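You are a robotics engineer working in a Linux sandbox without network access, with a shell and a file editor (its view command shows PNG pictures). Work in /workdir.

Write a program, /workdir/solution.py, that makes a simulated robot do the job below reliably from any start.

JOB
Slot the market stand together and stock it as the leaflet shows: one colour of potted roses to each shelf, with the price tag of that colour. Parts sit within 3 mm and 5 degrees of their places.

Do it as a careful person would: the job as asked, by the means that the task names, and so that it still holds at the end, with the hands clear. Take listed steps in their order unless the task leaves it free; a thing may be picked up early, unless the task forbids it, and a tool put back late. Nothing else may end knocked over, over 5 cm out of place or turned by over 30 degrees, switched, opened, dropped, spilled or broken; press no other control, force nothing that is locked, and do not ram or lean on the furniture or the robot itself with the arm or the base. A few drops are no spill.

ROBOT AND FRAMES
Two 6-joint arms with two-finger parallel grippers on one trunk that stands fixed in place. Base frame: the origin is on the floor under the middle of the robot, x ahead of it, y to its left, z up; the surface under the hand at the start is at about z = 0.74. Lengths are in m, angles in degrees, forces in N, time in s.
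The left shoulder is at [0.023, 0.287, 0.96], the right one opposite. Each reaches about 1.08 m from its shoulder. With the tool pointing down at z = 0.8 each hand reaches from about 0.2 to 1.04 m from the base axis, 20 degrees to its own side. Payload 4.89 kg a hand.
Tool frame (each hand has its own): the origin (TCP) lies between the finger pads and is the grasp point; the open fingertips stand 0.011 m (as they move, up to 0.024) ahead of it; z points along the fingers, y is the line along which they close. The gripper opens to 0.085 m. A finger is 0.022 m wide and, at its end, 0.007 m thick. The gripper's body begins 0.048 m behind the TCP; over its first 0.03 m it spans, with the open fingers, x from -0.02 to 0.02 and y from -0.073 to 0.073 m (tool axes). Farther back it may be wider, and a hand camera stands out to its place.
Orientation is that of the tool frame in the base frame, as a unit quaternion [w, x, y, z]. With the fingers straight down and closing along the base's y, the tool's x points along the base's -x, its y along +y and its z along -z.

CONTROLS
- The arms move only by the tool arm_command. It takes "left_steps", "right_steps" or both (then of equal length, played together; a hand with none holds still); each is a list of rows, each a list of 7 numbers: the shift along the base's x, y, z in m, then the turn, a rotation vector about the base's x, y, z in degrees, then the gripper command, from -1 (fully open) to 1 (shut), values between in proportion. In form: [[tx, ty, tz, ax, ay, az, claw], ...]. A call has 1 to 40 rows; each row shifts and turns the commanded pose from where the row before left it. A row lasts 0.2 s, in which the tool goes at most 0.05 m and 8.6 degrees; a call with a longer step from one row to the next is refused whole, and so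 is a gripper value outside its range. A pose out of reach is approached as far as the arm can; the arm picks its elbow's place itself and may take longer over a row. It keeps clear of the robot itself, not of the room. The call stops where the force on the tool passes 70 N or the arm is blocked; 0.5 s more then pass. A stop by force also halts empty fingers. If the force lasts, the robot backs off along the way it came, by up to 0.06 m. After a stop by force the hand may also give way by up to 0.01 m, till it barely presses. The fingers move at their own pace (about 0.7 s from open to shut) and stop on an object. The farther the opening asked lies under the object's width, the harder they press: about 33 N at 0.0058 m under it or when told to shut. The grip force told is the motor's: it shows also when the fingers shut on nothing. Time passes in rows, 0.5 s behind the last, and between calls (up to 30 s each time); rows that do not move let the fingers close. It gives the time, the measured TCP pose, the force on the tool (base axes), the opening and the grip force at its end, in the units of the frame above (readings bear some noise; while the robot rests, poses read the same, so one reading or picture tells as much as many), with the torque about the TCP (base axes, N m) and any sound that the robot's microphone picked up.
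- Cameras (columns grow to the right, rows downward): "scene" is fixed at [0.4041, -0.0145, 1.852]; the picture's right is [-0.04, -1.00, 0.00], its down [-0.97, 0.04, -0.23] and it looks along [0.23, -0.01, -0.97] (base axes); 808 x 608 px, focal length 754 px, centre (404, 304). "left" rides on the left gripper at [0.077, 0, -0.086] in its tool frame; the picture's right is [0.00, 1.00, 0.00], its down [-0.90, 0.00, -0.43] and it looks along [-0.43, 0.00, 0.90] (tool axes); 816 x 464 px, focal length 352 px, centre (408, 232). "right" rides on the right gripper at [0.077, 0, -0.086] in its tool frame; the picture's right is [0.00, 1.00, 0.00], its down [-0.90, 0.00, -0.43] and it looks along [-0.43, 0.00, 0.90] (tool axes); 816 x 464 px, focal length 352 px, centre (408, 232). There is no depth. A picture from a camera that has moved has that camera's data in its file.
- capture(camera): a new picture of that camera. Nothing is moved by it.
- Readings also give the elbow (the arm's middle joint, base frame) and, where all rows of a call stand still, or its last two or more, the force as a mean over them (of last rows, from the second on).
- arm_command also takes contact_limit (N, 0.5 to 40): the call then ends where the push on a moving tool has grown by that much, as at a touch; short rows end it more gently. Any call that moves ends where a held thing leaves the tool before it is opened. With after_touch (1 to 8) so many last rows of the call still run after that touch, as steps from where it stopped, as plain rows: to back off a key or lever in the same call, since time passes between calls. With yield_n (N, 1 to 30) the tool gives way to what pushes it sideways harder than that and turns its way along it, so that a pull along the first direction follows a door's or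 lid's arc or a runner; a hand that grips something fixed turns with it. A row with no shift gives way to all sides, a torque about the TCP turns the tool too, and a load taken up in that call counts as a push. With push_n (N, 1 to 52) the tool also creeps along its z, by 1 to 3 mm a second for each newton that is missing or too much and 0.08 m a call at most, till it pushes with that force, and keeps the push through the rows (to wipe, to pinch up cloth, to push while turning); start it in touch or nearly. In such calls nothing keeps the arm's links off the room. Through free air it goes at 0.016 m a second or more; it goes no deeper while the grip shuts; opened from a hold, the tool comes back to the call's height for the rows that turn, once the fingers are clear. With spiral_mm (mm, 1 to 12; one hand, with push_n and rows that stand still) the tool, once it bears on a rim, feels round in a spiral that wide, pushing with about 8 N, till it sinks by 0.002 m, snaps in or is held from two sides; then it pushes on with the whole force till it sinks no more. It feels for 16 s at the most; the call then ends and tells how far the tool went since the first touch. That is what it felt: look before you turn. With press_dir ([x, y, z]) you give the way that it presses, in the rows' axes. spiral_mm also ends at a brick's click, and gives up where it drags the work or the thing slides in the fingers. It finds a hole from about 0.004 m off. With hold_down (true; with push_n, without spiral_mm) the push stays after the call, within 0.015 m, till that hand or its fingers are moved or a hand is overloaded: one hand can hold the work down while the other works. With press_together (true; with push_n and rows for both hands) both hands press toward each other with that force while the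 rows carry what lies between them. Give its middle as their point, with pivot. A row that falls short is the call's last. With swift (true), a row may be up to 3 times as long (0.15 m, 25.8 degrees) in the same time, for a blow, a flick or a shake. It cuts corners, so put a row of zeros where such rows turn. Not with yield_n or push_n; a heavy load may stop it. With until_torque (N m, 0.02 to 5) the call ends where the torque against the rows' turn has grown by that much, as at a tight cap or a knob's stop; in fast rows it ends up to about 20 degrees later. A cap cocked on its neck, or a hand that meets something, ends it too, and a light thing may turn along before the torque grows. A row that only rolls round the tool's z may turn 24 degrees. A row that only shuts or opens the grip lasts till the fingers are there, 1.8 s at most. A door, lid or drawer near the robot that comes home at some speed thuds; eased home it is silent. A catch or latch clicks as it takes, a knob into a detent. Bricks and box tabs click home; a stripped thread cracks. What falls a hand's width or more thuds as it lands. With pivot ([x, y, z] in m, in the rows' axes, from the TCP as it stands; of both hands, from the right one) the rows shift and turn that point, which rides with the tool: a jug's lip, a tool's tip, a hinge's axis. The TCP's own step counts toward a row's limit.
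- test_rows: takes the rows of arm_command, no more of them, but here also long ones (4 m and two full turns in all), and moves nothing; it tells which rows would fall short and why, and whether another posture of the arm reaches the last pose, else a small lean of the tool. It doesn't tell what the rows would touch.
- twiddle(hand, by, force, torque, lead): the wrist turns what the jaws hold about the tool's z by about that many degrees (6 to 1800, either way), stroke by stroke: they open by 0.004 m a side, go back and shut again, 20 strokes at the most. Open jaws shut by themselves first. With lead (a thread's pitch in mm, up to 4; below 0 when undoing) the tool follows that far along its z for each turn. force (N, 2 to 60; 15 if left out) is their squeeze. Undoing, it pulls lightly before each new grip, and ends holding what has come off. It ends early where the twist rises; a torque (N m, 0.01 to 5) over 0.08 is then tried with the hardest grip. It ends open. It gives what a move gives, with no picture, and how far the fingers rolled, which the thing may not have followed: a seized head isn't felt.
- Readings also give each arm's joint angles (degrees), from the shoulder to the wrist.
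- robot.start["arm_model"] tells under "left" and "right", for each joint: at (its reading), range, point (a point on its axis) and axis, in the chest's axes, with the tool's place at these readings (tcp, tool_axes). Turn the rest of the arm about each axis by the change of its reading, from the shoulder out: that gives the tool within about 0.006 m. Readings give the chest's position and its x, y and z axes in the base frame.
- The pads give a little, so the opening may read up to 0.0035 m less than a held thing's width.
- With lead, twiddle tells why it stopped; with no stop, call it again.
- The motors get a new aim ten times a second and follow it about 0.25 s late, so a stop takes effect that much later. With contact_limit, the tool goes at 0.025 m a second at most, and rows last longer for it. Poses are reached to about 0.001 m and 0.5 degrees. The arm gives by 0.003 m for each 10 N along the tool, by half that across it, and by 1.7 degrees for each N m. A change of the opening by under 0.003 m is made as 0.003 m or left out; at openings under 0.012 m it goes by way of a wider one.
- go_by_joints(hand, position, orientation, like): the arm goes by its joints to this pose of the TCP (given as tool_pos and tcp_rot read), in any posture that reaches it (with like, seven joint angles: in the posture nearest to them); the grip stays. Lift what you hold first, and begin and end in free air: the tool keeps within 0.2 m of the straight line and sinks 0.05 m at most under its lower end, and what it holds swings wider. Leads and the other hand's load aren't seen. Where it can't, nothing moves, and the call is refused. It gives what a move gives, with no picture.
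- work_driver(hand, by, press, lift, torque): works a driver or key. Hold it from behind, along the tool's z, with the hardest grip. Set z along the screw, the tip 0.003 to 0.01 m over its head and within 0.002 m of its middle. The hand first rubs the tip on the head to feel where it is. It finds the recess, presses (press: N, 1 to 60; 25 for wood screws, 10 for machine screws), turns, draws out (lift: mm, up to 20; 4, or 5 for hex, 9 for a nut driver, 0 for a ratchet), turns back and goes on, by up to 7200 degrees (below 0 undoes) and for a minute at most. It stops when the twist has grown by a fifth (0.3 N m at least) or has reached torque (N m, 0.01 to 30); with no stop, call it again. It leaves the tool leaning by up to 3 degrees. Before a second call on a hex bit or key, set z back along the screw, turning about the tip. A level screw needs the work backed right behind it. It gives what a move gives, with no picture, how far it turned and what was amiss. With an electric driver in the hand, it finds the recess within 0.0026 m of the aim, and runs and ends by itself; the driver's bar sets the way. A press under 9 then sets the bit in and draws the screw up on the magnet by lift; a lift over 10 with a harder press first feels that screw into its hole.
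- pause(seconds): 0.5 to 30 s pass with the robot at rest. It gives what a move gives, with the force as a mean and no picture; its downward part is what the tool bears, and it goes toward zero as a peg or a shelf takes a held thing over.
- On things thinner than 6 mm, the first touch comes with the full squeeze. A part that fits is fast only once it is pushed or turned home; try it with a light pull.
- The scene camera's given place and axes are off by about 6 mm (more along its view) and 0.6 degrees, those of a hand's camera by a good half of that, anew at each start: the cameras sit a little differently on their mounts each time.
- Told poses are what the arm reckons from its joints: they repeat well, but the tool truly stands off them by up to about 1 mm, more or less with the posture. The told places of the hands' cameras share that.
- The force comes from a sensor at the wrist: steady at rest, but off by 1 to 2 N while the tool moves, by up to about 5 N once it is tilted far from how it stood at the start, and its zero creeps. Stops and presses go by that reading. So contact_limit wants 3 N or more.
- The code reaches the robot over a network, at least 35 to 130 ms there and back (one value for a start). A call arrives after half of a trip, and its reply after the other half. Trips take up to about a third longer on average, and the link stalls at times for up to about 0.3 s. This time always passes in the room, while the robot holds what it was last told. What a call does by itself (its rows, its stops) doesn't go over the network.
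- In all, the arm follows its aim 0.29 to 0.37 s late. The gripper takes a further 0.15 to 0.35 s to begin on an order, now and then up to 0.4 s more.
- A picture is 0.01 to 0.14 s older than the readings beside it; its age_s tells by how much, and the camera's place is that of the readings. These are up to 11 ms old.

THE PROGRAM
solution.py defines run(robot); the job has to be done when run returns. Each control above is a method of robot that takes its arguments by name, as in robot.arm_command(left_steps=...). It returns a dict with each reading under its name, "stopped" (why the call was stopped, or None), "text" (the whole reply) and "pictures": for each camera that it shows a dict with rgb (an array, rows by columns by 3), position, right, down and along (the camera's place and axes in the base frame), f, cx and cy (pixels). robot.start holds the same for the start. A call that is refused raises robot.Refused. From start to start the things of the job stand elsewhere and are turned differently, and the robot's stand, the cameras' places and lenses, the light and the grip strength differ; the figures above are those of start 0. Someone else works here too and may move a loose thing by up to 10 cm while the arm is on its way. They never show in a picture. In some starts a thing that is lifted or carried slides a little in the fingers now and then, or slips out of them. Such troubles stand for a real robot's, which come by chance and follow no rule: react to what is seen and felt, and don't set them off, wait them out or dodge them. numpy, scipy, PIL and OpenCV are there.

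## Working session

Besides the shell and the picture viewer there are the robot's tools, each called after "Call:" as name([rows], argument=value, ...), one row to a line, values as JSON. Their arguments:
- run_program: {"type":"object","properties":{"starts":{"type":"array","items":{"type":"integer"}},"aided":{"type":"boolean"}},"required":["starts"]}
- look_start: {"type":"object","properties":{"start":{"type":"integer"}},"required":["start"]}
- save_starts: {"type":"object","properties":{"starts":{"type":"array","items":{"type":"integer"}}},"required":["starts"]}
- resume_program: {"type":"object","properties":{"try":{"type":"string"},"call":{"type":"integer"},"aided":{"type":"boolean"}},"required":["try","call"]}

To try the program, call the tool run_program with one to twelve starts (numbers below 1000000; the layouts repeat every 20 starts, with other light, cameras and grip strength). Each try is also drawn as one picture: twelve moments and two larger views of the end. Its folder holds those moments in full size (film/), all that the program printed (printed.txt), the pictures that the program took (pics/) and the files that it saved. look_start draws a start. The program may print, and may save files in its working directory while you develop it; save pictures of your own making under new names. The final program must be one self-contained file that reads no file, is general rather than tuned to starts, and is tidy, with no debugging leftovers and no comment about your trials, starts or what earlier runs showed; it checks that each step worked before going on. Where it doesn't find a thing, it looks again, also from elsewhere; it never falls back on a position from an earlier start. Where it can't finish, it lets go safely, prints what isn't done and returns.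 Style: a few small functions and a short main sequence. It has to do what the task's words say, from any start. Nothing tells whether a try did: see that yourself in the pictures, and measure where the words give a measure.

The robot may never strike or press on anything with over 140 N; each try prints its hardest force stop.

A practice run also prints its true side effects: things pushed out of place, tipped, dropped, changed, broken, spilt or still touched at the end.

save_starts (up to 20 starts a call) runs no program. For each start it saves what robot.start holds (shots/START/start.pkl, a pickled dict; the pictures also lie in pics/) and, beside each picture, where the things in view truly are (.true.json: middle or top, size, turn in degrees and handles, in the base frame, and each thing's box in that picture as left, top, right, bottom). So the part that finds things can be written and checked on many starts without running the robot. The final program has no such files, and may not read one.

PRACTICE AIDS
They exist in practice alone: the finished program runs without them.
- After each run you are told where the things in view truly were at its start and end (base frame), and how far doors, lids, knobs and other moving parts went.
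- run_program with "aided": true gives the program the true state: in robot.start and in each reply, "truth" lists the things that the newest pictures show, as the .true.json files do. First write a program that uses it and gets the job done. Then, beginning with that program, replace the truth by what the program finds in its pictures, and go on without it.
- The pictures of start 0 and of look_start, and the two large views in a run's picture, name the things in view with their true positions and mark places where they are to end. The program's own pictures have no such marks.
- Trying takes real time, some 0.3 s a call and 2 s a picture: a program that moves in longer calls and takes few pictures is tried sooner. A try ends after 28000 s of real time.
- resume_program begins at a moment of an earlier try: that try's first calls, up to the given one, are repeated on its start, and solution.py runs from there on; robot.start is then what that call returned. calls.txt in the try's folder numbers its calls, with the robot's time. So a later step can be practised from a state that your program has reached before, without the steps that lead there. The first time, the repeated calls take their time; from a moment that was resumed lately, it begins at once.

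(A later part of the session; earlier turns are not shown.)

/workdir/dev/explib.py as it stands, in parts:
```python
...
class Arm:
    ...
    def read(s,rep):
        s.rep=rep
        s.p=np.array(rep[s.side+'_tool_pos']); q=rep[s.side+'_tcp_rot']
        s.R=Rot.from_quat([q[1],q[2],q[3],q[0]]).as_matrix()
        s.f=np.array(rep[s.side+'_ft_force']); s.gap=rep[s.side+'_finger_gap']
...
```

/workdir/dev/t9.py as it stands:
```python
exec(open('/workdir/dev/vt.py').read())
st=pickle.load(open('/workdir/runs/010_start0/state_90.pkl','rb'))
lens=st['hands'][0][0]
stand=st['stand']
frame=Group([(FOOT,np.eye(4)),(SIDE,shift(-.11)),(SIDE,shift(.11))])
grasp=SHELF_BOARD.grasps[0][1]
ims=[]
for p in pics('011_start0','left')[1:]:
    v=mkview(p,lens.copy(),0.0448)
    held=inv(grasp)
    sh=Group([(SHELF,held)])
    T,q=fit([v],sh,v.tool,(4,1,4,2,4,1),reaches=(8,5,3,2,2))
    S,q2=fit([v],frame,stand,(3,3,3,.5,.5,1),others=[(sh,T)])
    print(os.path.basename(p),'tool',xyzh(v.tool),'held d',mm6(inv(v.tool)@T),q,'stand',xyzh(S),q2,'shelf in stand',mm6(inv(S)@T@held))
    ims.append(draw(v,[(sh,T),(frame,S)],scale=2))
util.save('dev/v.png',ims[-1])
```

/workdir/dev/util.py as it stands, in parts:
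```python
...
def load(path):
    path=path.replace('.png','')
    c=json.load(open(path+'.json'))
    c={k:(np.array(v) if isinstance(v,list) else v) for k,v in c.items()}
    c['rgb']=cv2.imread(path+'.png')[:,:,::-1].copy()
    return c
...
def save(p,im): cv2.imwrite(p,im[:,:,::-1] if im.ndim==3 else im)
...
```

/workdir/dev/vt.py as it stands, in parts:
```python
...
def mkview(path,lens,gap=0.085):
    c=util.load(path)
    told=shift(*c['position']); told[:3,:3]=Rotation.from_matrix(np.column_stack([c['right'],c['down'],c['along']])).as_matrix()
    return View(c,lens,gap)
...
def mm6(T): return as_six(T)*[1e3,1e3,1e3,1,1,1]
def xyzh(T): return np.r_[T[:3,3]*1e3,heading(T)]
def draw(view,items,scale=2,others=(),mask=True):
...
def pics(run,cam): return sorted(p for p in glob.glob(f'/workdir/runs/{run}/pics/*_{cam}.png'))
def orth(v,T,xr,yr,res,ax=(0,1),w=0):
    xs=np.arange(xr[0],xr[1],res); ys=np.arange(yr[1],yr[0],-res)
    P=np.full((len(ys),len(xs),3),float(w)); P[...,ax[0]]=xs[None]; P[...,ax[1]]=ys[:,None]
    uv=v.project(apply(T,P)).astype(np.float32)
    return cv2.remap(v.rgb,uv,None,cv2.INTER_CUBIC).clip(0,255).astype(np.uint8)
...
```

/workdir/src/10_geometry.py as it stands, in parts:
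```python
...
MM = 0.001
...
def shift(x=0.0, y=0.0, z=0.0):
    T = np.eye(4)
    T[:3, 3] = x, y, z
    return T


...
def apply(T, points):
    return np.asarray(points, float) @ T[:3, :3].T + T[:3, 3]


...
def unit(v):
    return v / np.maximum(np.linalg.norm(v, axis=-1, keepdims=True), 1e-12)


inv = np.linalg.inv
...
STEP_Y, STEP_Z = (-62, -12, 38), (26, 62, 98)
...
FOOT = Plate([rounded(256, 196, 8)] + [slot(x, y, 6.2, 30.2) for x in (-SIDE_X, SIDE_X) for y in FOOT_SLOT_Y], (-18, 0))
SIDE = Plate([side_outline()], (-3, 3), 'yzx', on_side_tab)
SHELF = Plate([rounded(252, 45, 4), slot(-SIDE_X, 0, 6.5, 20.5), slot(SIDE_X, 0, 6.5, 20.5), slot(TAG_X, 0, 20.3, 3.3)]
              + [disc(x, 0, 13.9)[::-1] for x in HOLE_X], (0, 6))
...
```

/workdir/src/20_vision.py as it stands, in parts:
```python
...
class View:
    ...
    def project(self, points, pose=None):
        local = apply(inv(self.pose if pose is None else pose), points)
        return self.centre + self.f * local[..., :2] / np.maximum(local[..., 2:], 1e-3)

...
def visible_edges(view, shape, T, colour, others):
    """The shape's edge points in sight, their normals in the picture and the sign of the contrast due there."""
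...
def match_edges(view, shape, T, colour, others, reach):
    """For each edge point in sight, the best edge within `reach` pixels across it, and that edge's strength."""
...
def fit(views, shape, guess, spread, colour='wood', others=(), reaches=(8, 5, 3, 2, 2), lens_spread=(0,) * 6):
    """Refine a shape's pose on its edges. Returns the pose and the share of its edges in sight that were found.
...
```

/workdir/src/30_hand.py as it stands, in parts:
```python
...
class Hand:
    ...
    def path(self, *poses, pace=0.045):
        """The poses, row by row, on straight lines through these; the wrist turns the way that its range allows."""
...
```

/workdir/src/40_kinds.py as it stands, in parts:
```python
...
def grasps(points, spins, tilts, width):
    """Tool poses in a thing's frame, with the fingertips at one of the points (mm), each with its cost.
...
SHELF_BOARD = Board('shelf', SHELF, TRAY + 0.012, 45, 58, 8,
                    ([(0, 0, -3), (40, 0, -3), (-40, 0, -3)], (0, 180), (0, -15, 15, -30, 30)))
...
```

View /workdir/dev/v.png

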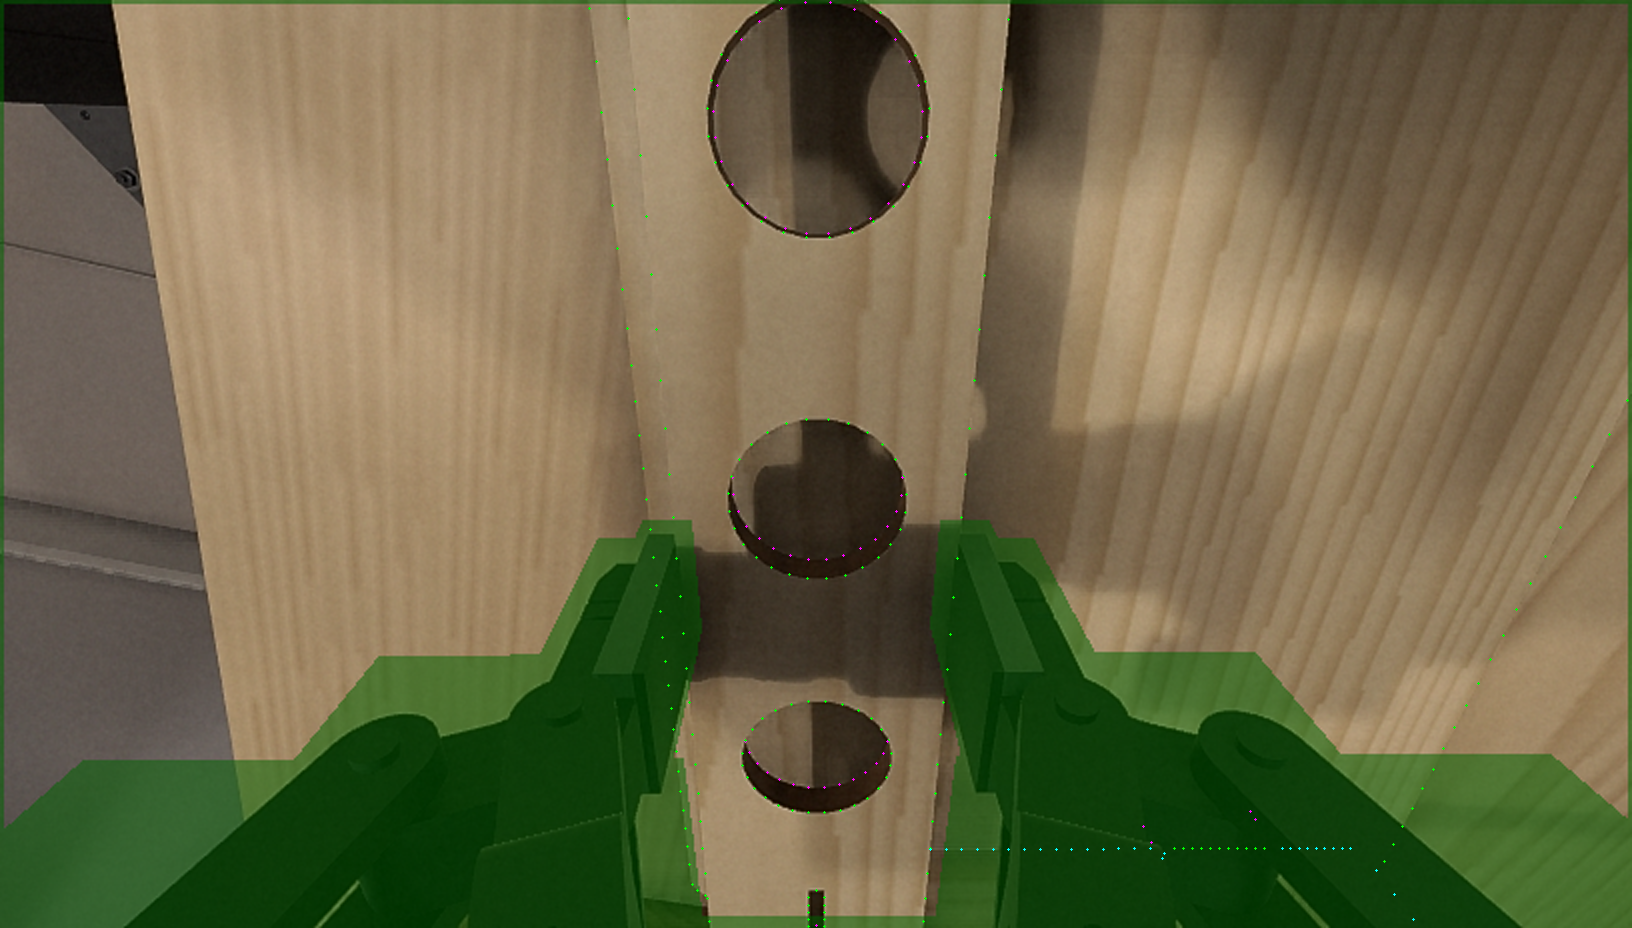

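```bash
cd /workdir
for r in 005 006 007 008 009; do echo == $r; cut -c1-190 runs/${r}_start0/log.txt 2>/dev/null| head -70; done
```

```text
== 005
/workdir/runs/005_start0 True
park 1.5 [ 449.5 -419.6 1080.5] tilt [ 0.11 -0.23  0.  ] F [-0.2  0.   0.1] M [-0.01, 0.02, -0.01] gap 0.0851 0.1 None
still 2.4 [ 449.7 -419.4 1080.4] tilt [0. 0. 0.] F [ 0.1 -0.2  0.2] M [0.02, 0.05, -0.01] gap 0.0851 0.0 None
still 3.3 [ 449.7 -419.4 1080.4] tilt [ 0.   -0.11  0.  ] F [-0.1 -0.2  0.1] M [0.02, 0.01, 0.0] gap 0.0851 0.2 None
still 4.1 [ 449.7 -419.4 1080.4] tilt [ 0.   -0.11  0.  ] F [-0.2 -0.2  0.4] M [0.02, 0.01, -0.01] gap 0.0851 0.0 None
== 006
/workdir/runs/006_start0 True
park 1.5 [ 449.8 -420.3 1080.2] tilt [ 0.11 -0.23  0.  ] F [-0.1  0.   0.2] M [-0.01, 0.03, 0.0] gap 0.0851 0.1 None
still 2.4 [ 449.9 -420.  1080. ] tilt [0. 0. 0.] F [0.1 0.1 0.2] M [-0.02, 0.04, -0.01] gap 0.0851 0.0 None
still 3.2 [ 449.9 -420.  1080. ] tilt [ 0.   -0.11  0.  ] F [0.1 0.1 0.3] M [-0.02, 0.04, -0.01] gap 0.0851 0.2 None
still 4.1 [ 449.9 -420.  1080. ] tilt [ 0.   -0.11  0.  ] F [0.1 0.  0.1] M [-0.01, 0.04, -0.01] gap 0.0851 0.0 None
left [691.03 -15.87 759.01] -76.20394611598233 0.9229583975346687 [-0.001735462690915855, 0.0034478533937341367, 0.0018797090950132904, -0.02481027808857927, 0.5858853334706575, -0.410123577
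right [691.69 -15.65 756.87] -76.87681167315458 0.9546979865771812 [0.00047702039344736733, 0.0003590219273043032, -0.0007475176383148855, -0.25204806291887, -0.3627559882022227, 0.016559460
side [ 681.5  -394.99  759.02] -90.28175576613165 0.6980802792321117
open20 39.2 [ 629.2 -396.3 1003.3] tilt [-0.   -0.11  0.11] F [ 0.4 -0.4  0.1] M [0.07, 0.06, -0.01] gap 0.02 0.0 None
hover 44.0 [ 665.1 -395.3  871.5] tilt [ 0.    0.   -0.46] F [0.6 0.1 0.2] M [-0.01, 0.1, -0.01] gap 0.02 0.0 None
at 47.9 [ 665.3 -394.6  821.6] tilt [ 0.    0.   -0.46] F [1.  0.1 0.6] M [-0.02, 0.17, 0.01] gap 0.02 0.1 None
shut 49.2 [ 665.4 -395.2  820.6] tilt [ 0.    0.11 -0.46] F [ 0.1 -0.3  0.2] M [0.07, 0.06, 0.0] gap 0.0059 31.8 None
lift 50.2 [ 665.5 -395.3  823.4] tilt [ 0.    0.11 -0.46] F [ 1.2 -0.8 -0.9] M [0.11, 0.21, -0.01] gap 0.0059 31.3 None
lift 51.0 [ 665.3 -395.2  826.6] tilt [ 0.    0.11 -0.46] F [ 0.8 -0.1 -0.7] M [0.0, 0.15, -0.02] gap 0.0059 31.4 None
lift 51.9 [ 665.6 -395.2  830.1] tilt [ 0.    0.11 -0.46] F [ 0.1 -0.7 -1.5] M [0.1, 0.05, -0.02] gap 0.0059 32.1 None
lift 52.8 [ 665.4 -395.   832.9] tilt [ 0.    0.11 -0.46] F [-0.3 -0.9 -0.7] M [0.13, -0.01, 0.01] gap 0.0059 31.9 None
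lift 53.7 [ 665.4 -395.1  835.9] tilt [ 0.    0.11 -0.46] F [ 0.  -0.4 -0.6] M [0.05, 0.03, -0.02] gap 0.0059 31.7 None
up 55.6 [ 665.4 -395.2 1036.2] tilt [ 0.    0.11 -0.46] F [ 0.5 -0.1 -0.9] M [0.01, 0.11, -0.03] gap 0.0059 32.1 None
 61.5 [635.3 -37.7 976.9] tilt [-42.67 -42.8  -82.19] F [ 4.5  0.3 -2.2] M [-0.3, 0.33, -0.44] gap 0.0851 0.0 None
 63.0 [620.1 -73.5 958.1] tilt [-24.47 -34.91 -66.96] F [ 2.3  1.  -1.6] M [-0.25, 0.17, -0.16] gap 0.0851 0.2 None
== 007
err read [-0.58  0.11  0.1   0.11  0.01 -0.44] cam [-0.82  0.09 -0.22  0.1   0.06 -0.44]
err read [-0.53 -0.08  0.    0.23  0.03 -0.44] cam [-0.78 -0.03 -0.51  0.11  0.07 -0.44]
err read [-0.53 -0.08  0.    0.23  0.03 -0.44] cam [-0.8   0.07 -0.51  0.11  0.07 -0.44]
held [-0.07  0.31 -2.23  0.25 -0.14 -0.31] 0.967741935483871
foot [ 0.29 -0.17  0.3   0.    0.   -0.12] 0.85
err read [ 0.37  0.22  0.1  -0.2  -0.29  0.32] cam [ 0.43  0.38 -0.39 -0.18 -0.24  0.23]
err read [-0.68 -0.13  0.29  0.07  0.43 -0.14] cam [-0.77  0.14 -0.48 -0.01  0.45 -0.18]
err read [ 0.91 -0.78  0.6   0.11  0.09 -0.14] cam [ 0.74 -0.46  0.17  0.12  0.02 -0.18]
held [ 0.03  0.59  3.42  1.89 -0.06 -0.01] 0.8681318681318682
foot [ 0.42 -0.68  0.46  0.    0.   -0.15] 0.967032967032967 rel [ 0.02  1.58 19.13  1.95  0.28 -0.32]
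hover 77.7 [653.   87.6 838. ] F [ 1.  -0.2 -1.1] M [0.02, 0.19, 0.0] gap 0.0059 
down 79.1 [652.9  87.6 837.1] F [ 0.9 -0.2 -0.2] M [0.03, 0.16, 0.01] gap 0.0059 
down 80.4 [653.   87.4 834.9] F [ 0.9  0.2 -0.3] M [-0.04, 0.16, 0.01] gap 0.0059 
down 81.7 [653.   87.4 833.7] F [ 0.7 -0.5 -0.1] M [0.05, 0.11, 0.02] gap 0.0059 
down 83.0 [652.9  87.4 832.5] F [ 0.9 -0.2 -0.5] M [0.02, 0.16, 0.01] gap 0.0059 
down 84.2 [652.5  87.3 831.3] F [-1.  -0.7  2.5] M [-0.05, 0.0, 0.05] gap 0.0059 
down 85.5 [652.5  87.3 828.6] F [ 0.2 -0.6  0. ] M [0.03, 0.09, 0.07] gap 0.0059 
down 86.8 [652.6  87.2 827.8] F [0.1 0.  0.5] M [-0.03, 0.07, 0.05] gap 0.0059 
down 88.1 [652.3  87.3 826.5] F [ 0.4 -0.7  0.3] M [0.09, 0.07, 0.06] gap 0.0059 
down 89.4 [652.3  87.2 824.5] F [ 0.1 -0.4 -0.2] M [0.04, 0.06, 0.04] gap 0.0059 
down 90.6 [652.4  87.  823.2] F [ 0.3 -0.5 -0.3] M [0.06, 0.06, 0.05] gap 0.0059 
down 91.9 [652.3  87.3 822.1] F [ 0.  -0.3 -0.2] M [0.02, 0.04, 0.03] gap 0.0059 
down 93.2 [652.3  87.4 820.8] F [ 0.2 -0.7  2.2] M [-0.04, 0.24, 0.03] gap 0.0059 
down 94.5 [652.3  87.4 820.8] F [-1.2 -1.5  4.1] M [0.08, -0.24, 0.04] gap 0.0059 
down 96.0 [652.3  87.5 820.7] F [-1.4 -1.8  5.9] M [0.05, -0.05, 0.05] gap 0.0059 
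down 97.3 [652.4  87.6 820.6] F [-2.1 -2.1  9.9] M [-0.02, -0.01, 0.05] gap 0.0059 
down 98.6 [652.4  87.7 820.4] F [-2.5 -2.2 11.1] M [-0.06, 0.05, 0.05] gap 0.0059 
held [ 0.09  0.15  2.93  0.77 -0.13  0.02] 0.9325842696629213
foot [ 0.17 -0.55  0.31  0.    0.   -0.18] 0.8289473684210527 rel [ 0.04  0.54  0.9   1.03  0.07 -0.18]
up 99.9 [652.3  87.5 820.1] F [-2.6 -2.4  8.9] M [-0.06, 0.02, 0.05] gap 0.0059 
up 101.2 [652.3  87.5 820.1] F [-0.6 -1.6  4. ] M [0.02, 0.06, 0.07] gap 0.0059 
up 102.5 [652.5  87.4 820.3] F [ 0.1 -0.9  0.9] M [0.04, -0.09, 0.05] gap 0.0059 
up 103.8 [652.3  87.4 822. ] F [ 1.1 -0.4 -1.4] M [0.0, 0.2, 0.03] gap 0.0059 
up 105.0 [652.2  87.2 823.9] F [ 1.1  0.  -1. ] M [-0.05, 0.18, 0.03] gap 0.0059 
up 106.3 [652.2  87.3 825.5] F [ 0.5 -0.3 -0.8] M [0.03, 0.11, 0.0] gap 0.0059 
up 107.6 [652.5  87.2 828.1] F [ 0.7 -1.1 -0.4] M [0.14, 0.14, 0.0] gap 0.0059 
up 108.9 [652.4  87.4 829.8] F [ 0.3 -0.4 -0.5] M [0.05, 0.09, 0.0] gap 0.0059 
== 008
grip 8.4 [ 569.4 -220.5  801.6] F [-0.2 -0.5  0.2] M [0.04, -0.03, 0.02] gap 0.0318 
 13.5 [ 599.9  -99.8 1000. ] F [-0.1 -0.3 -0.3] M [0.04, -0.01, -0.01] gap 0.0318 
[[-0.0022745886187894265, -0.9999967122792318, 0.0011839245508536178, 0.5996769608350202], [-0.9999617004113587, 0.0022845115100627138, 0.008448592639257459, -0.09937637010134925], [-0.00845
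 25.1 [ 600.5    9.  1052.8] F [ 4.8  0.5 -2.2] M [-0.35, 0.26, -0.52] gap 0.0851 
 27.3 [ 599.7  -41.1 1008.6] F [ 4.8  0.  -2.1] M [-0.28, 0.25, -0.5] gap 0.0851 
[[-0.9999964893209824, -0.002399486830367341, -0.0011241924483041757, 0.6000030491271615], [-0.0024030575416260098, 0.9999920381718777, 0.003185734971007442, -0.09964099136178815], [0.001116
== 009
high 4.3 [ 0.5 -0.1 -0.3] [-0.    0.    0.06] [21.6 33.3 66.  99.3 90.   6.5]
still 5.2 [ 0.5 -0.1 -0.5] [ 0.13 -0.1  -0.05] [21.6 33.3 66.1 99.4 89.9  6.6]
still 6.1 [ 0.5 -0.1 -0.4] [ 0.13 -0.1  -0.05] [21.6 33.3 66.1 99.4 89.9  6.6]
still 7.0 [ 0.5 -0.1 -0.5] [ 0.13 -0.1  -0.05] [21.6 33.3 66.1 99.4 89.9  6.6]
down 8.5 [0.  0.2 0.2] [ 0.11  0.01 -0.05] [ 21.6  36.1  73.4 109.6  89.9   6.6]
still 9.3 [0.1 0.1 0.5] [ 0.13 -0.1  -0.05] [ 21.6  36.1  73.4 109.6  89.9   6.6]
still 10.2 [0.1 0.1 0.5] [ 0.13 -0.1  -0.05] [ 21.6  36.1  73.4 109.6  89.9   6.6]
still 11.1 [0.1 0.1 0.5] [ 0.13 -0.1  -0.05] [ 21.6  36.1  73.4 109.6  89.9   6.6]
still 12.0 [0.1 0.1 0.5] [ 0.13 -0.1  -0.05] [ 21.6  36.1  73.4 109.6  89.9   6.6]
still10 14.7 [0.1 0.1 0.5] [ 0.13 -0.1  -0.05] [ 21.6  36.1  73.4 109.6  89.9   6.6]
step 0 +1 15.7 [0.1 0.1 0.5] [ 0.13 -0.1  -0.05] [ 21.6  36.1  73.4 109.6  89.9   6.6]
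step 0 +1 16.8 [0.1 0.1 0.5] [ 0.13 -0.1  -0.05] [ 21.6  36.1  73.4 109.6  89.9   6.6]
step 0 +1 17.9 [1.4 0.  0.4] [ 0.13 -0.1  -0.05] [ 21.6  36.2  73.2 109.5  89.9   6.5]
step 0 +1 19.0 [1.4 0.  0.4] [ 0.13 -0.1  -0.05] [ 21.6  36.2  73.2 109.5  89.9   6.5]
step 0 +1 20.1 [1.4 0.  0.4] [ 0.13 -0.1  -0.05] [ 21.6  36.2  73.2 109.5  89.9   6.5]
step 0 -1 21.1 [1.4 0.  0.4] [ 0.13 -0.1  -0.05] [ 21.6  36.2  73.2 109.5  89.9   6.5]
step 0 -1 22.2 [1.4 0.  0.4] [ 0.13 -0.1  -0.05] [ 21.6  36.2  73.2 109.5  89.9   6.5]
step 0 -1 23.3 [1.4 0.  0.4] [ 0.13 -0.1  -0.05] [ 21.6  36.2  73.2 109.5  89.9   6.5]
step 0 -1 24.4 [ 0.2 -0.1  0.2] [ 0.13 -0.1  -0.05] [ 21.6  36.1  73.4 109.6  89.9   6.6]
step 0 -1 25.4 [ 0.3 -0.1  0.1] [ 0.13 -0.1  -0.05] [ 21.6  36.1  73.4 109.6  89.9   6.6]
step 1 +1 26.5 [ 0.3 -0.1  0.1] [ 0.13 -0.1  -0.05] [ 21.6  36.1  73.4 109.6  89.9   6.6]
step 1 +1 27.6 [ 0.3 -0.1  0.1] [ 0.13 -0.1  -0.05] [ 21.6  36.1  73.4 109.6  89.9   6.6]
step 1 +1 28.7 [ 0.3 -0.1  0.1] [ 0.13 -0.1  -0.05] [ 21.6  36.1  73.4 109.6  89.9   6.6]
step 1 +1 29.8 [ 0.3 -0.1  0.1] [ 0.13 -0.1  -0.05] [ 21.6  36.1  73.4 109.6  89.9   6.6]
step 1 +1 30.8 [0.3 1.  0.3] [ 0.13 -0.1  -0.05] [ 21.7  36.2  73.3 109.6  89.9   6.6]
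step 1 -1 31.9 [0.3 1.  0.3] [ 0.13 -0.1  -0.05] [ 21.7  36.2  73.3 109.6  89.9   6.6]
step 1 -1 33.0 [0.3 0.2 0.2] [ 0.13 -0.1  -0.05] [ 21.6  36.1  73.4 109.6  89.9   6.6]
step 1 -1 34.1 [0.3 0.2 0.1] [ 0.13 -0.1  -0.05] [ 21.6  36.1  73.4 109.6  89.9   6.6]
step 1 -1 35.1 [0.3 0.2 0.1] [ 0.13 -0.1  -0.05] [ 21.6  36.1  73.4 109.6  89.9   6.6]
step 1 -1 36.2 [0.3 0.2 0.1] [ 0.13 -0.1  -0.05] [ 21.6  36.1  73.4 109.6  89.9   6.6]
rot 3 +1 37.3 [0.3 0.2 0.1] [ 0.13 -0.1  -0.05] [ 21.6  36.1  73.4 109.6  89.9   6.6]
rot 3 +1 38.4 [0.3 0.2 0.1] [ 0.13 -0.1  -0.05] [ 21.6  36.1  73.4 109.6  89.9   6.6]
rot 3 +1 39.5 [0.3 0.2 0.1] [ 0.13 -0.1  -0.05] [ 21.6  36.1  73.4 109.6  89.9   6.6]
rot 3 +1 40.5 [0.3 0.1 0.1] [ 0.58 -0.04  0.06] [ 21.5  36.   73.7 110.   89.5   6.4]
rot 3 -1 41.6 [0.3 0.1 0.1] [ 0.58 -0.04  0.06] [ 21.5  36.   73.7 110.   89.5   6.4]
rot 3 -1 42.7 [0.2 0.2 0.1] [ 0.13 -0.1   0.06] [ 21.6  36.1  73.4 109.6  90.    6.6]
rot 3 -1 43.8 [0.3 0.3 0.1] [ 0.13 -0.1   0.06] [ 21.6  36.1  73.4 109.6  89.9   6.6]
rot 3 -1 44.9 [0.3 0.2 0.1] [ 0.13 -0.1  -0.05] [ 21.6  36.1  73.4 109.6  89.9   6.6]
rot 5 +1 46.0 [0.3 0.2 0.1] [ 0.13 -0.1   0.06] [ 21.6  36.1  73.4 109.6  89.9   6.6]
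rot 5 +1 47.0 [0.3 0.2 0.1] [ 0.13 -0.1  -0.05] [ 21.6  36.1  73.4 109.6  89.9   6.6]
rot 5 +1 48.1 [0.3 0.2 0.1] [ 0.13 -0.1  -0.05] [ 21.6  36.1  73.4 109.6  89.9   6.6]
rot 5 +1 49.2 [ 0.1 -0.5  0. ] [ 0.13 -0.1   0.51] [ 21.6  36.1  73.5 109.7  89.9   6. ]
rot 5 -1 50.3 [ 0.1 -0.4  0. ] [ 0.13 -0.1   0.51] [ 21.6  36.1  73.5 109.7  89.9   6. ]
rot 5 -1 51.4 [ 0.1 -0.4  0. ] [ 0.13 -0.1   0.06] [ 21.6  36.1  73.5 109.7  89.9   6.5]
rot 5 -1 52.4 [ 0.1 -0.4  0. ] [ 0.13 -0.1   0.06] [ 21.6  36.1  73.5 109.7  89.9   6.5]
rot 5 -1 53.5 [ 0.1 -0.4  0. ] [ 0.13 -0.1   0.06] [ 21.6  36.1  73.5 109.7  89.9   6.5]
up 54.8 [ 0.  -0.5 -0.4] [ 0.13 -0.1   0.06] [ 21.6  34.4  70.2 104.7  89.9   6.5]
down 56.5 [ 0.  -0.4  0.1] [ 0.13 -0.1   0.06] [ 21.6  36.1  73.5 109.7  89.9   6.5]
up 57.8 [ 0.2 -0.5  0.2] [ 0.13 -0.1   0.06] [ 21.6  34.4  70.1 104.6  89.9   6.5]
down 59.4 [ 0.2 -0.3  0. ] [ 0.13 -0.1   0.06] [ 21.6  36.1  73.5 109.6  89.9   6.5]
corr 60.7 [ 0.2 -0.3  0.2] [ 0.13 -0.1   0.06] [ 21.6  36.1  73.5 109.6  89.9   6.5]
corr 62.0 [ 0.2 -0.3  0.1] [ 0.13 -0.1   0.06] [ 21.6  36.1  73.5 109.6  89.9   6.5]
corr 63.3 [-0.5  0.9 -0.4] [-0.42  0.52  0.06] [ 21.8  36.5  72.7 108.6  90.2   6.7]
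corr 64.5 [ 0.5 -0.3 -0.5] [ 0.13 -0.1  -0.41] [ 21.6  36.1  73.5 109.7  89.9   7. ]
corr 65.8 [-0.4 -0.4  0.6] [ 0.13 -0.1   0.17] [ 21.6  36.   73.6 109.6  89.9   6.5]
guard 66.9 [-0.6 -0.4 -3.3] [ 0.13 -0.1   0.17] [ 21.6  36.2  73.9 110.1  89.9   6.5]
guard 68.0 [-0.6 -0.3 -6.9] [ 0.13 -0.1   0.17] [ 21.6  36.4  74.1 110.6  89.9   6.5]
guard 69.1 [ -0.6  -0.2 -11.6] [0.11 0.01 0.17] [ 21.6  36.6  74.5 111.1  89.9   6.5]
guard 70.2 [ -0.7  -0.3 -15.5] [ 0.13 -0.1   0.17] [ 21.6  36.8  74.8 111.6  89.9   6.6]
still 71.2 [ -0.7  -0.3 -15.4] [ 0.13 -0.1   0.17] [ 21.6  36.8  74.8 111.6  89.9   6.6]
```

```bash
cd /workdir && cat > dev/t9.py <<'E'
exec(open('/workdir/dev/vt.py').read())
st=pickle.load(open('/workdir/runs/010_start0/state_90.pkl','rb'))
P=pics('010_start0','right'); print(P[-9:])
lens=st['hands'][1][0]; stand=st['stand']
rows=[]
for p in P[-8:]:
    v=mkview(p,lens.copy(),0.02)
    row=[]
    for x in (-.11,.11):
      for y,z in zip(STEP_Y,STEP_Z):
        c=v.project(apply(stand,(x,y*MM,z*MM+.004)))
        im=cv2.getRectSubPix(v.rgb,(60,60),tuple(map(float,np.clip(c,-100,2000))))
        row.append(cv2.resize(im,None,fx=4,fy=4,interpolation=cv2.INTER_CUBIC))
    rows.append(np.hstack(row))
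util.save('dev/v.png',np.vstack(rows[3:]).clip(0,255).astype(np.uint8))
E
python3 dev/t9.py
```

```text
['/workdir/runs/010_start0/pics/059_right.png', '/workdir/runs/010_start0/pics/075_right.png', '/workdir/runs/010_start0/pics/082_right.png', '/workdir/runs/010_start0/pics/084_right.png', '/workdir/runs/010_start0/pics/092_right.png', '/workdir/runs/010_start0/pics/094_right.png', '/workdir/runs/010_start0/pics/100_right.png', '/workdir/runs/010_start0/pics/103_right.png', '/workdir/runs/010_start0/pics/109_right.png']
```

View /workdir/dev/v.png

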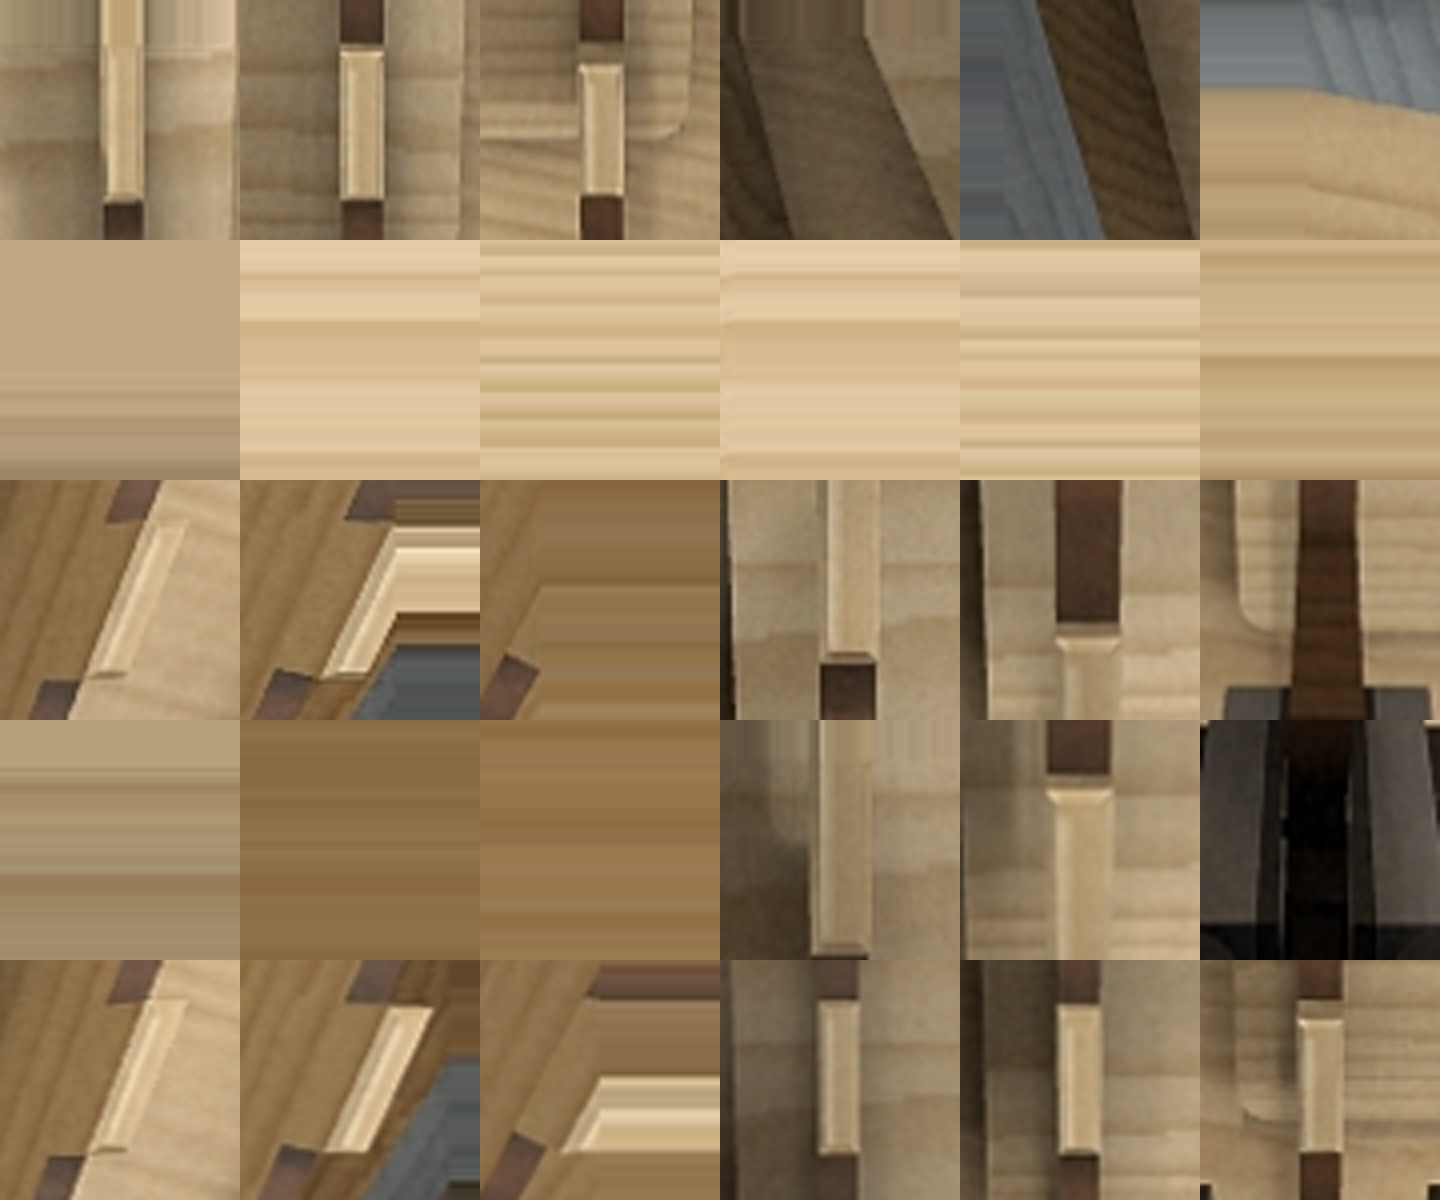

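```bash
cd /workdir && ls runs/011_start0/film; python3 -c "
import cv2,glob
for f in sorted(glob.glob('runs/011_start0/film/*.png')): print(f,cv2.imread(f).shape)"
```

```text
00_0s.png
01_13s.png
02_28s.png
03_45s.png
04_64s.png
05_83s.png
06_103s.png
07_127s.png
08_143s.png
09_169s.png
10_188s.png
11_202s.png
runs/011_start0/film/00_0s.png (400, 640, 3)
runs/011_start0/film/01_13s.png (400, 640, 3)
runs/011_start0/film/02_28s.png (400, 640, 3)
runs/011_start0/film/03_45s.png (400, 640, 3)
runs/011_start0/film/04_64s.png (400, 640, 3)
runs/011_start0/film/05_83s.png (400, 640, 3)
runs/011_start0/film/06_103s.png (400, 640, 3)
runs/011_start0/film/07_127s.png (400, 640, 3)
runs/011_start0/film/08_143s.png (400, 640, 3)
runs/011_start0/film/09_169s.png (400, 640, 3)
runs/011_start0/film/10_188s.png (400, 640, 3)
runs/011_start0/film/11_202s.png (400, 640, 3)
```

View /workdir/runs/011_start0/film.png

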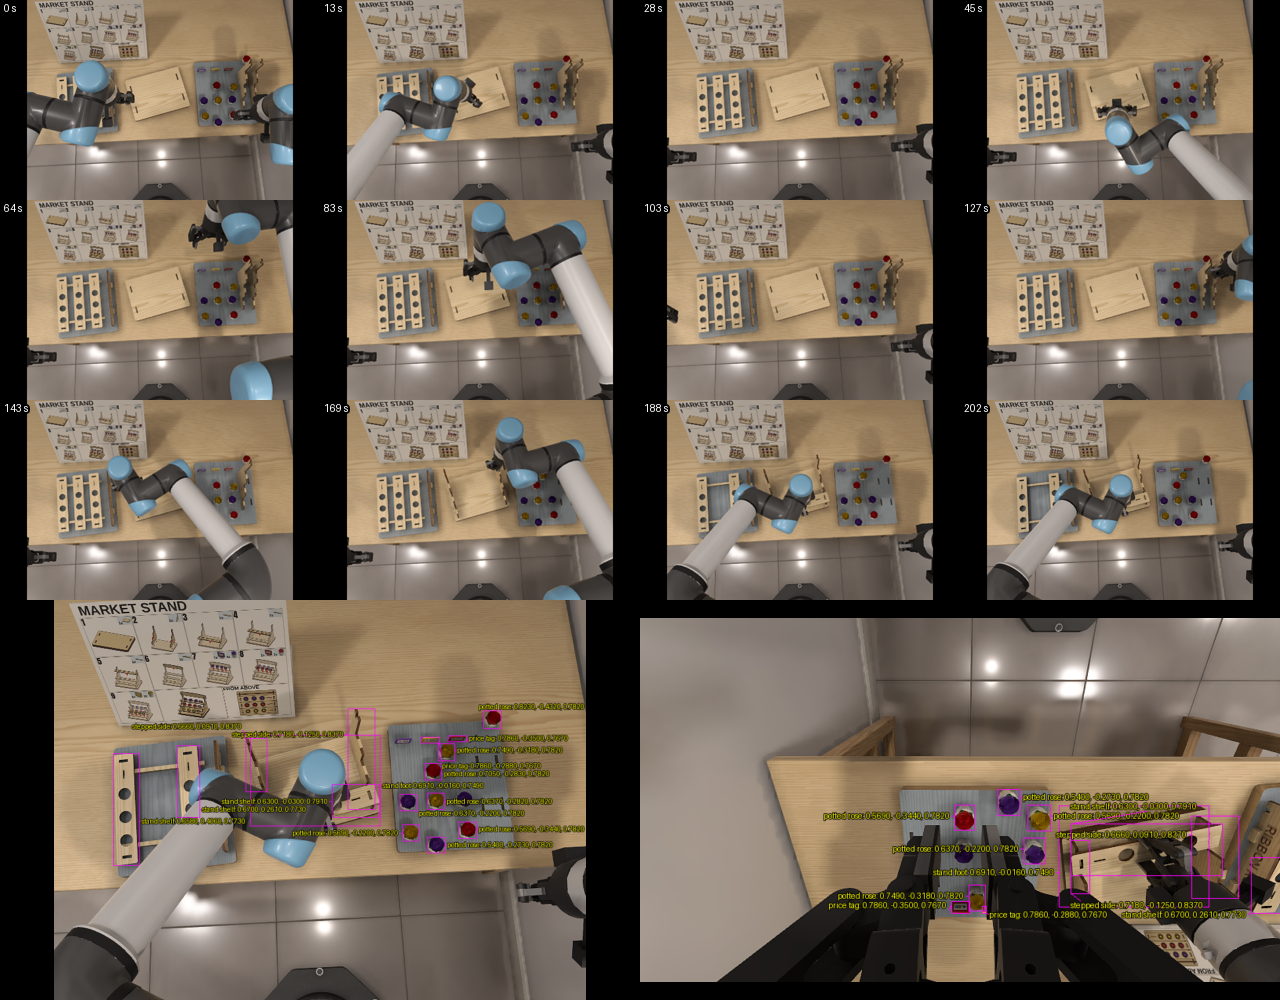

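```bash
cd /workdir && cat > dev/t9.py <<'E'
exec(open('/workdir/dev/vt.py').read())
st=pickle.load(open('/workdir/runs/010_start0/state_90.pkl','rb'))
stand=st['stand']
grasp=SHELF_BOARD.grasps[0][1]
def each(v,oth=()):
    S,q=fit([v],FOOT,stand,(3,3,3,.5,.5,1),others=[(SIDE,stand@shift(x)) for x in (-.11,.11)]+list(oth))
    print(' foot',xyzh(S),'%.2f'%q,len(visible_edges(v,FOOT,S,'wood',oth)[0]))
    for x in (-.11,.11):
        T,q=fit([v],SIDE,S@shift(x),(1,1,1,0,3,0.3),others=list(oth))
        print('   side',x,mm6(inv(S)@T),'%.2f'%q,len(match_edges(v,SIDE,T,'wood',oth,2)[0]))
for p in pics('010_start0','right')[-5:]:
    print(p); each(mkview(p,st['hands'][1][0].copy(),0.02))
for p in pics('011_start0','left')[1:]:
    print(p); v=mkview(p,st['hands'][0][0].copy(),0.0448); each(v,[(SHELF,v.tool@inv(grasp))])
v=mkview(pics('011_start0','left')[1],st['hands'][0][0].copy(),0.0448)
S,q=fit([v],FOOT,stand,(3,3,3,.5,.5,1))
util.save('dev/v.png',draw(v,[(FOOT,S),(SIDE,S@shift(-.11)),(SIDE,S@shift(.11)),(SHELF,v.tool@inv(grasp))],mask=False))
E
python3 dev/t9.py
```

```text
/workdir/runs/010_start0/pics/092_right.png
 foot [690.72 -15.41 759.11 -76.59] 0.89 253
   side -0.11 [-109.98   -0.31   -0.06   -0.      0.08    0.04] 0.89 223
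   side 0.11 [108.51   0.46  -0.94   0.     1.25  -0.16] 0.18 217
/workdir/runs/010_start0/pics/094_right.png
 foot [690.08 -16.19 759.26 -76.34] 0.87 313
   side -0.11 [-110.   -0.    0.    0.    0.    0.] 0.00 0
   side 0.11 [112.65  -0.01  -2.31   0.    -3.16  -0.01] 0.33 92
/workdir/runs/010_start0/pics/100_right.png
 foot [690.71 -15.93 758.82 -76.5 ] 0.98 256
   side -0.11 [-109.97   -0.12    0.11   -0.     -0.01   -0.09] 0.71 193
   side 0.11 [107.33  -3.29   0.25   0.     0.42   0.04] 0.34 229
/workdir/runs/010_start0/pics/103_right.png
 foot [690.67 -15.68 759.17 -76.46] 0.89 256
   side -0.11 [-110.04   -0.03    0.02   -0.      0.11   -0.08] 0.48 70
   side 0.11 [109.99   0.81   0.73  -0.     0.31  -0.  ] 0.58 186
/workdir/runs/010_start0/pics/109_right.png
 foot [690.77 -15.87 758.68 -76.53] 0.89 254
   side -0.11 [-110.06   -0.37   -0.01    0.     -0.15   -0.11] 0.74 222
   side 0.11 [110.    -0.25   0.63   0.    -0.19   0.13] 0.79 234
/workdir/runs/011_start0/pics/121_left.png
 foot [689.19 -16.23 758.05 -76.7 ] 0.81 147
   side -0.11 [-110.    0.    0.   -0.    0.   -0.] 0.00 0
   side 0.11 [109.55   0.74  -0.48   0.    -0.77   0.05] 0.95 44
/workdir/runs/011_start0/pics/123_left.png
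 foot [689.91 -15.89 757.16 -76.69] 0.91 180
   side -0.11 [-110.    0.    0.    0.    0.    0.] 0.00 0
   side 0.11 [110.   0.   0.   0.   0.   0.] 0.00 1
/workdir/runs/011_start0/pics/141_left.png
 foot [690.16 -15.83 757.08 -76.63] 0.81 177
   side -0.11 [-110.    0.    0.    0.    0.   -0.] 0.00 0
   side 0.11 [110.   0.  -0.   0.   0.  -0.] 0.00 1
```

View /workdir/dev/v.png

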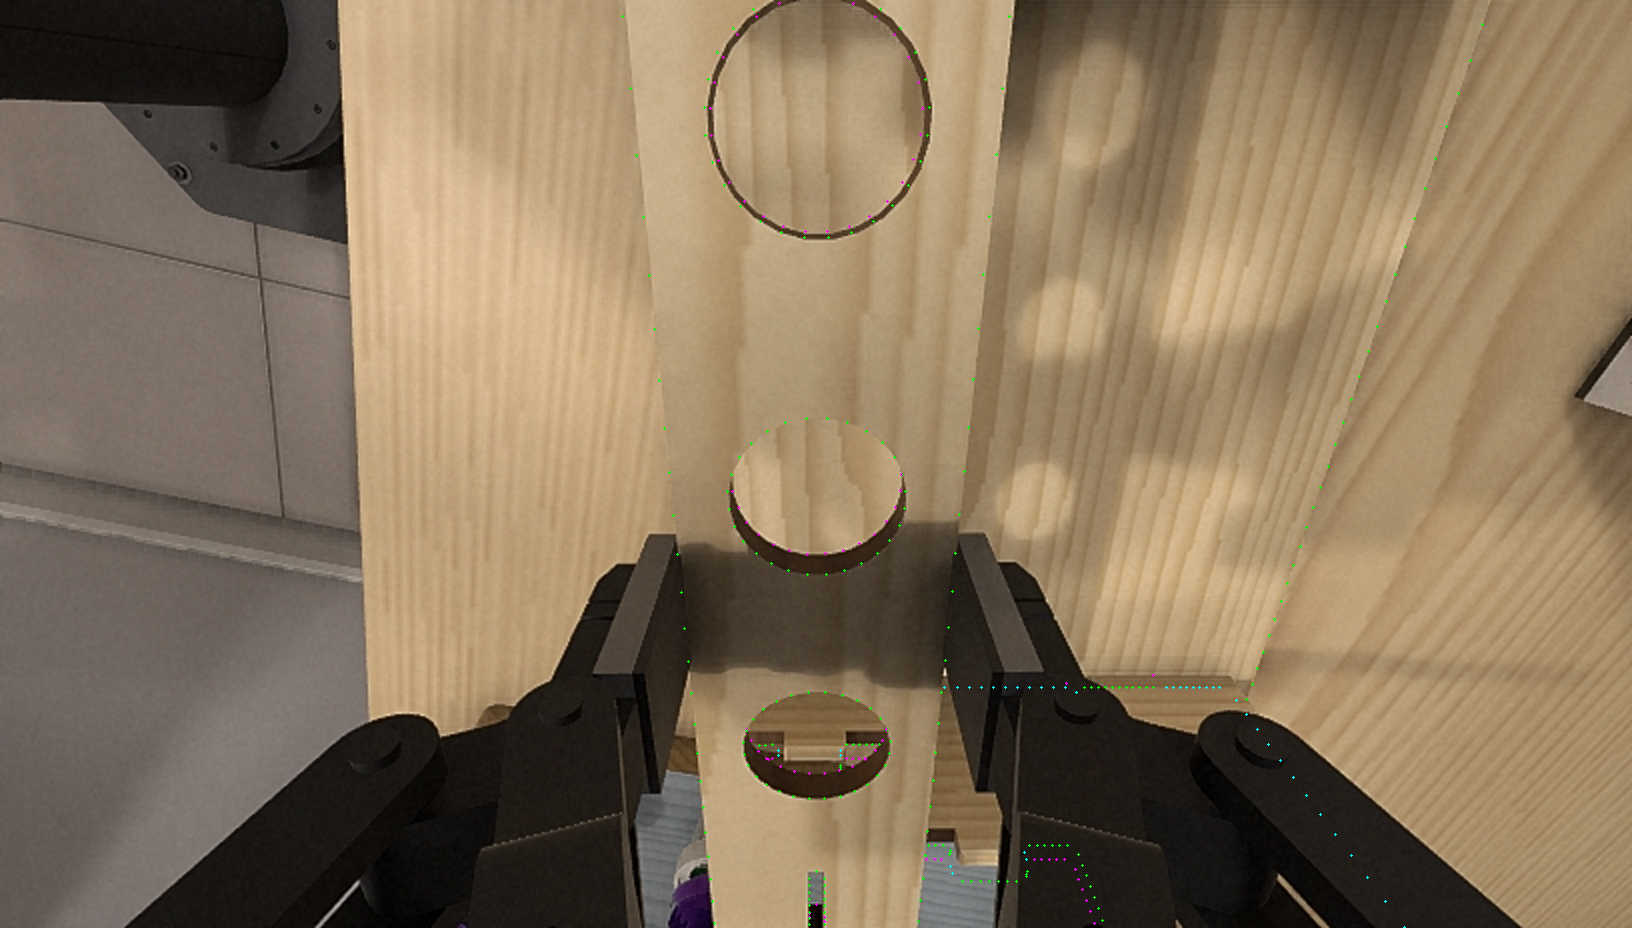

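```bash
cd /workdir && cat > dev/t9.py <<'E'
exec(open('/workdir/dev/vt.py').read())
st=pickle.load(open('/workdir/runs/010_start0/state_57.pkl','rb'))
sign=st['loose']['sign'][0]; sides=st['loose']['side']
out=[]
for cam,k in (('left',0),('right',1)):
  for p in pics('010_start0',cam):
    n=int(os.path.basename(p)[:3])
    if n>83: continue
    v=mkview(p,st['hands'][k][0].copy())
    for name,T,pt,nrm,ax in [('sign',sign,(x,0,.005),1,(0,2)) for x in (-.11,.11)]+[('post',S,(0,.076,.165),0,(1,2)) for S in sides]:
        P=apply(T,pt); d=v.eye-P; px=v.project(P)
        if not(20<px[0]<796 and 20<px[1]<440) or v.free[int(px[1]),int(px[0])]==0: continue
        c=unit(d)@T[:3,nrm]
        out.append((name,abs(c)/np.linalg.norm(d),p,v,T,pt,ax,np.sign(c)))
rows=[]
for nm in ('sign','post'):
    L=sorted([o for o in out if o[0]==nm],key=lambda o:-o[1])[:5]
    row=[]
    for name,sc,p,v,T,pt,ax,sg in L:
        print(name,sc,p)
        row.append(orth(v,T,(pt[ax[0]]-.02,pt[ax[0]]+.02-1e-7),(pt[2]-.02+1e-7,pt[2]+.02),0.000125,ax,sg*0.003))
    rows.append(np.hstack(row))
util.save('dev/v.png',np.vstack(rows))
E
python3 dev/t9.py
```

```text
sign 2.2725630915645985 /workdir/runs/010_start0/pics/034_right.png
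sign 2.1023020683528 /workdir/runs/010_start0/pics/020_left.png
sign 1.8900160977657865 /workdir/runs/010_start0/pics/036_right.png
sign 1.8594725753842458 /workdir/runs/010_start0/pics/036_right.png
sign 1.7243766236881304 /workdir/runs/010_start0/pics/020_left.png
post 1.9085468808904078 /workdir/runs/010_start0/pics/051_right.png
post 1.9033969231078105 /workdir/runs/010_start0/pics/029_right.png
post 1.8377195873289056 /workdir/runs/010_start0/pics/051_right.png
post 1.8305532307466221 /workdir/runs/010_start0/pics/029_right.png
post 1.7349173183750382 /workdir/runs/010_start0/pics/075_right.png
```

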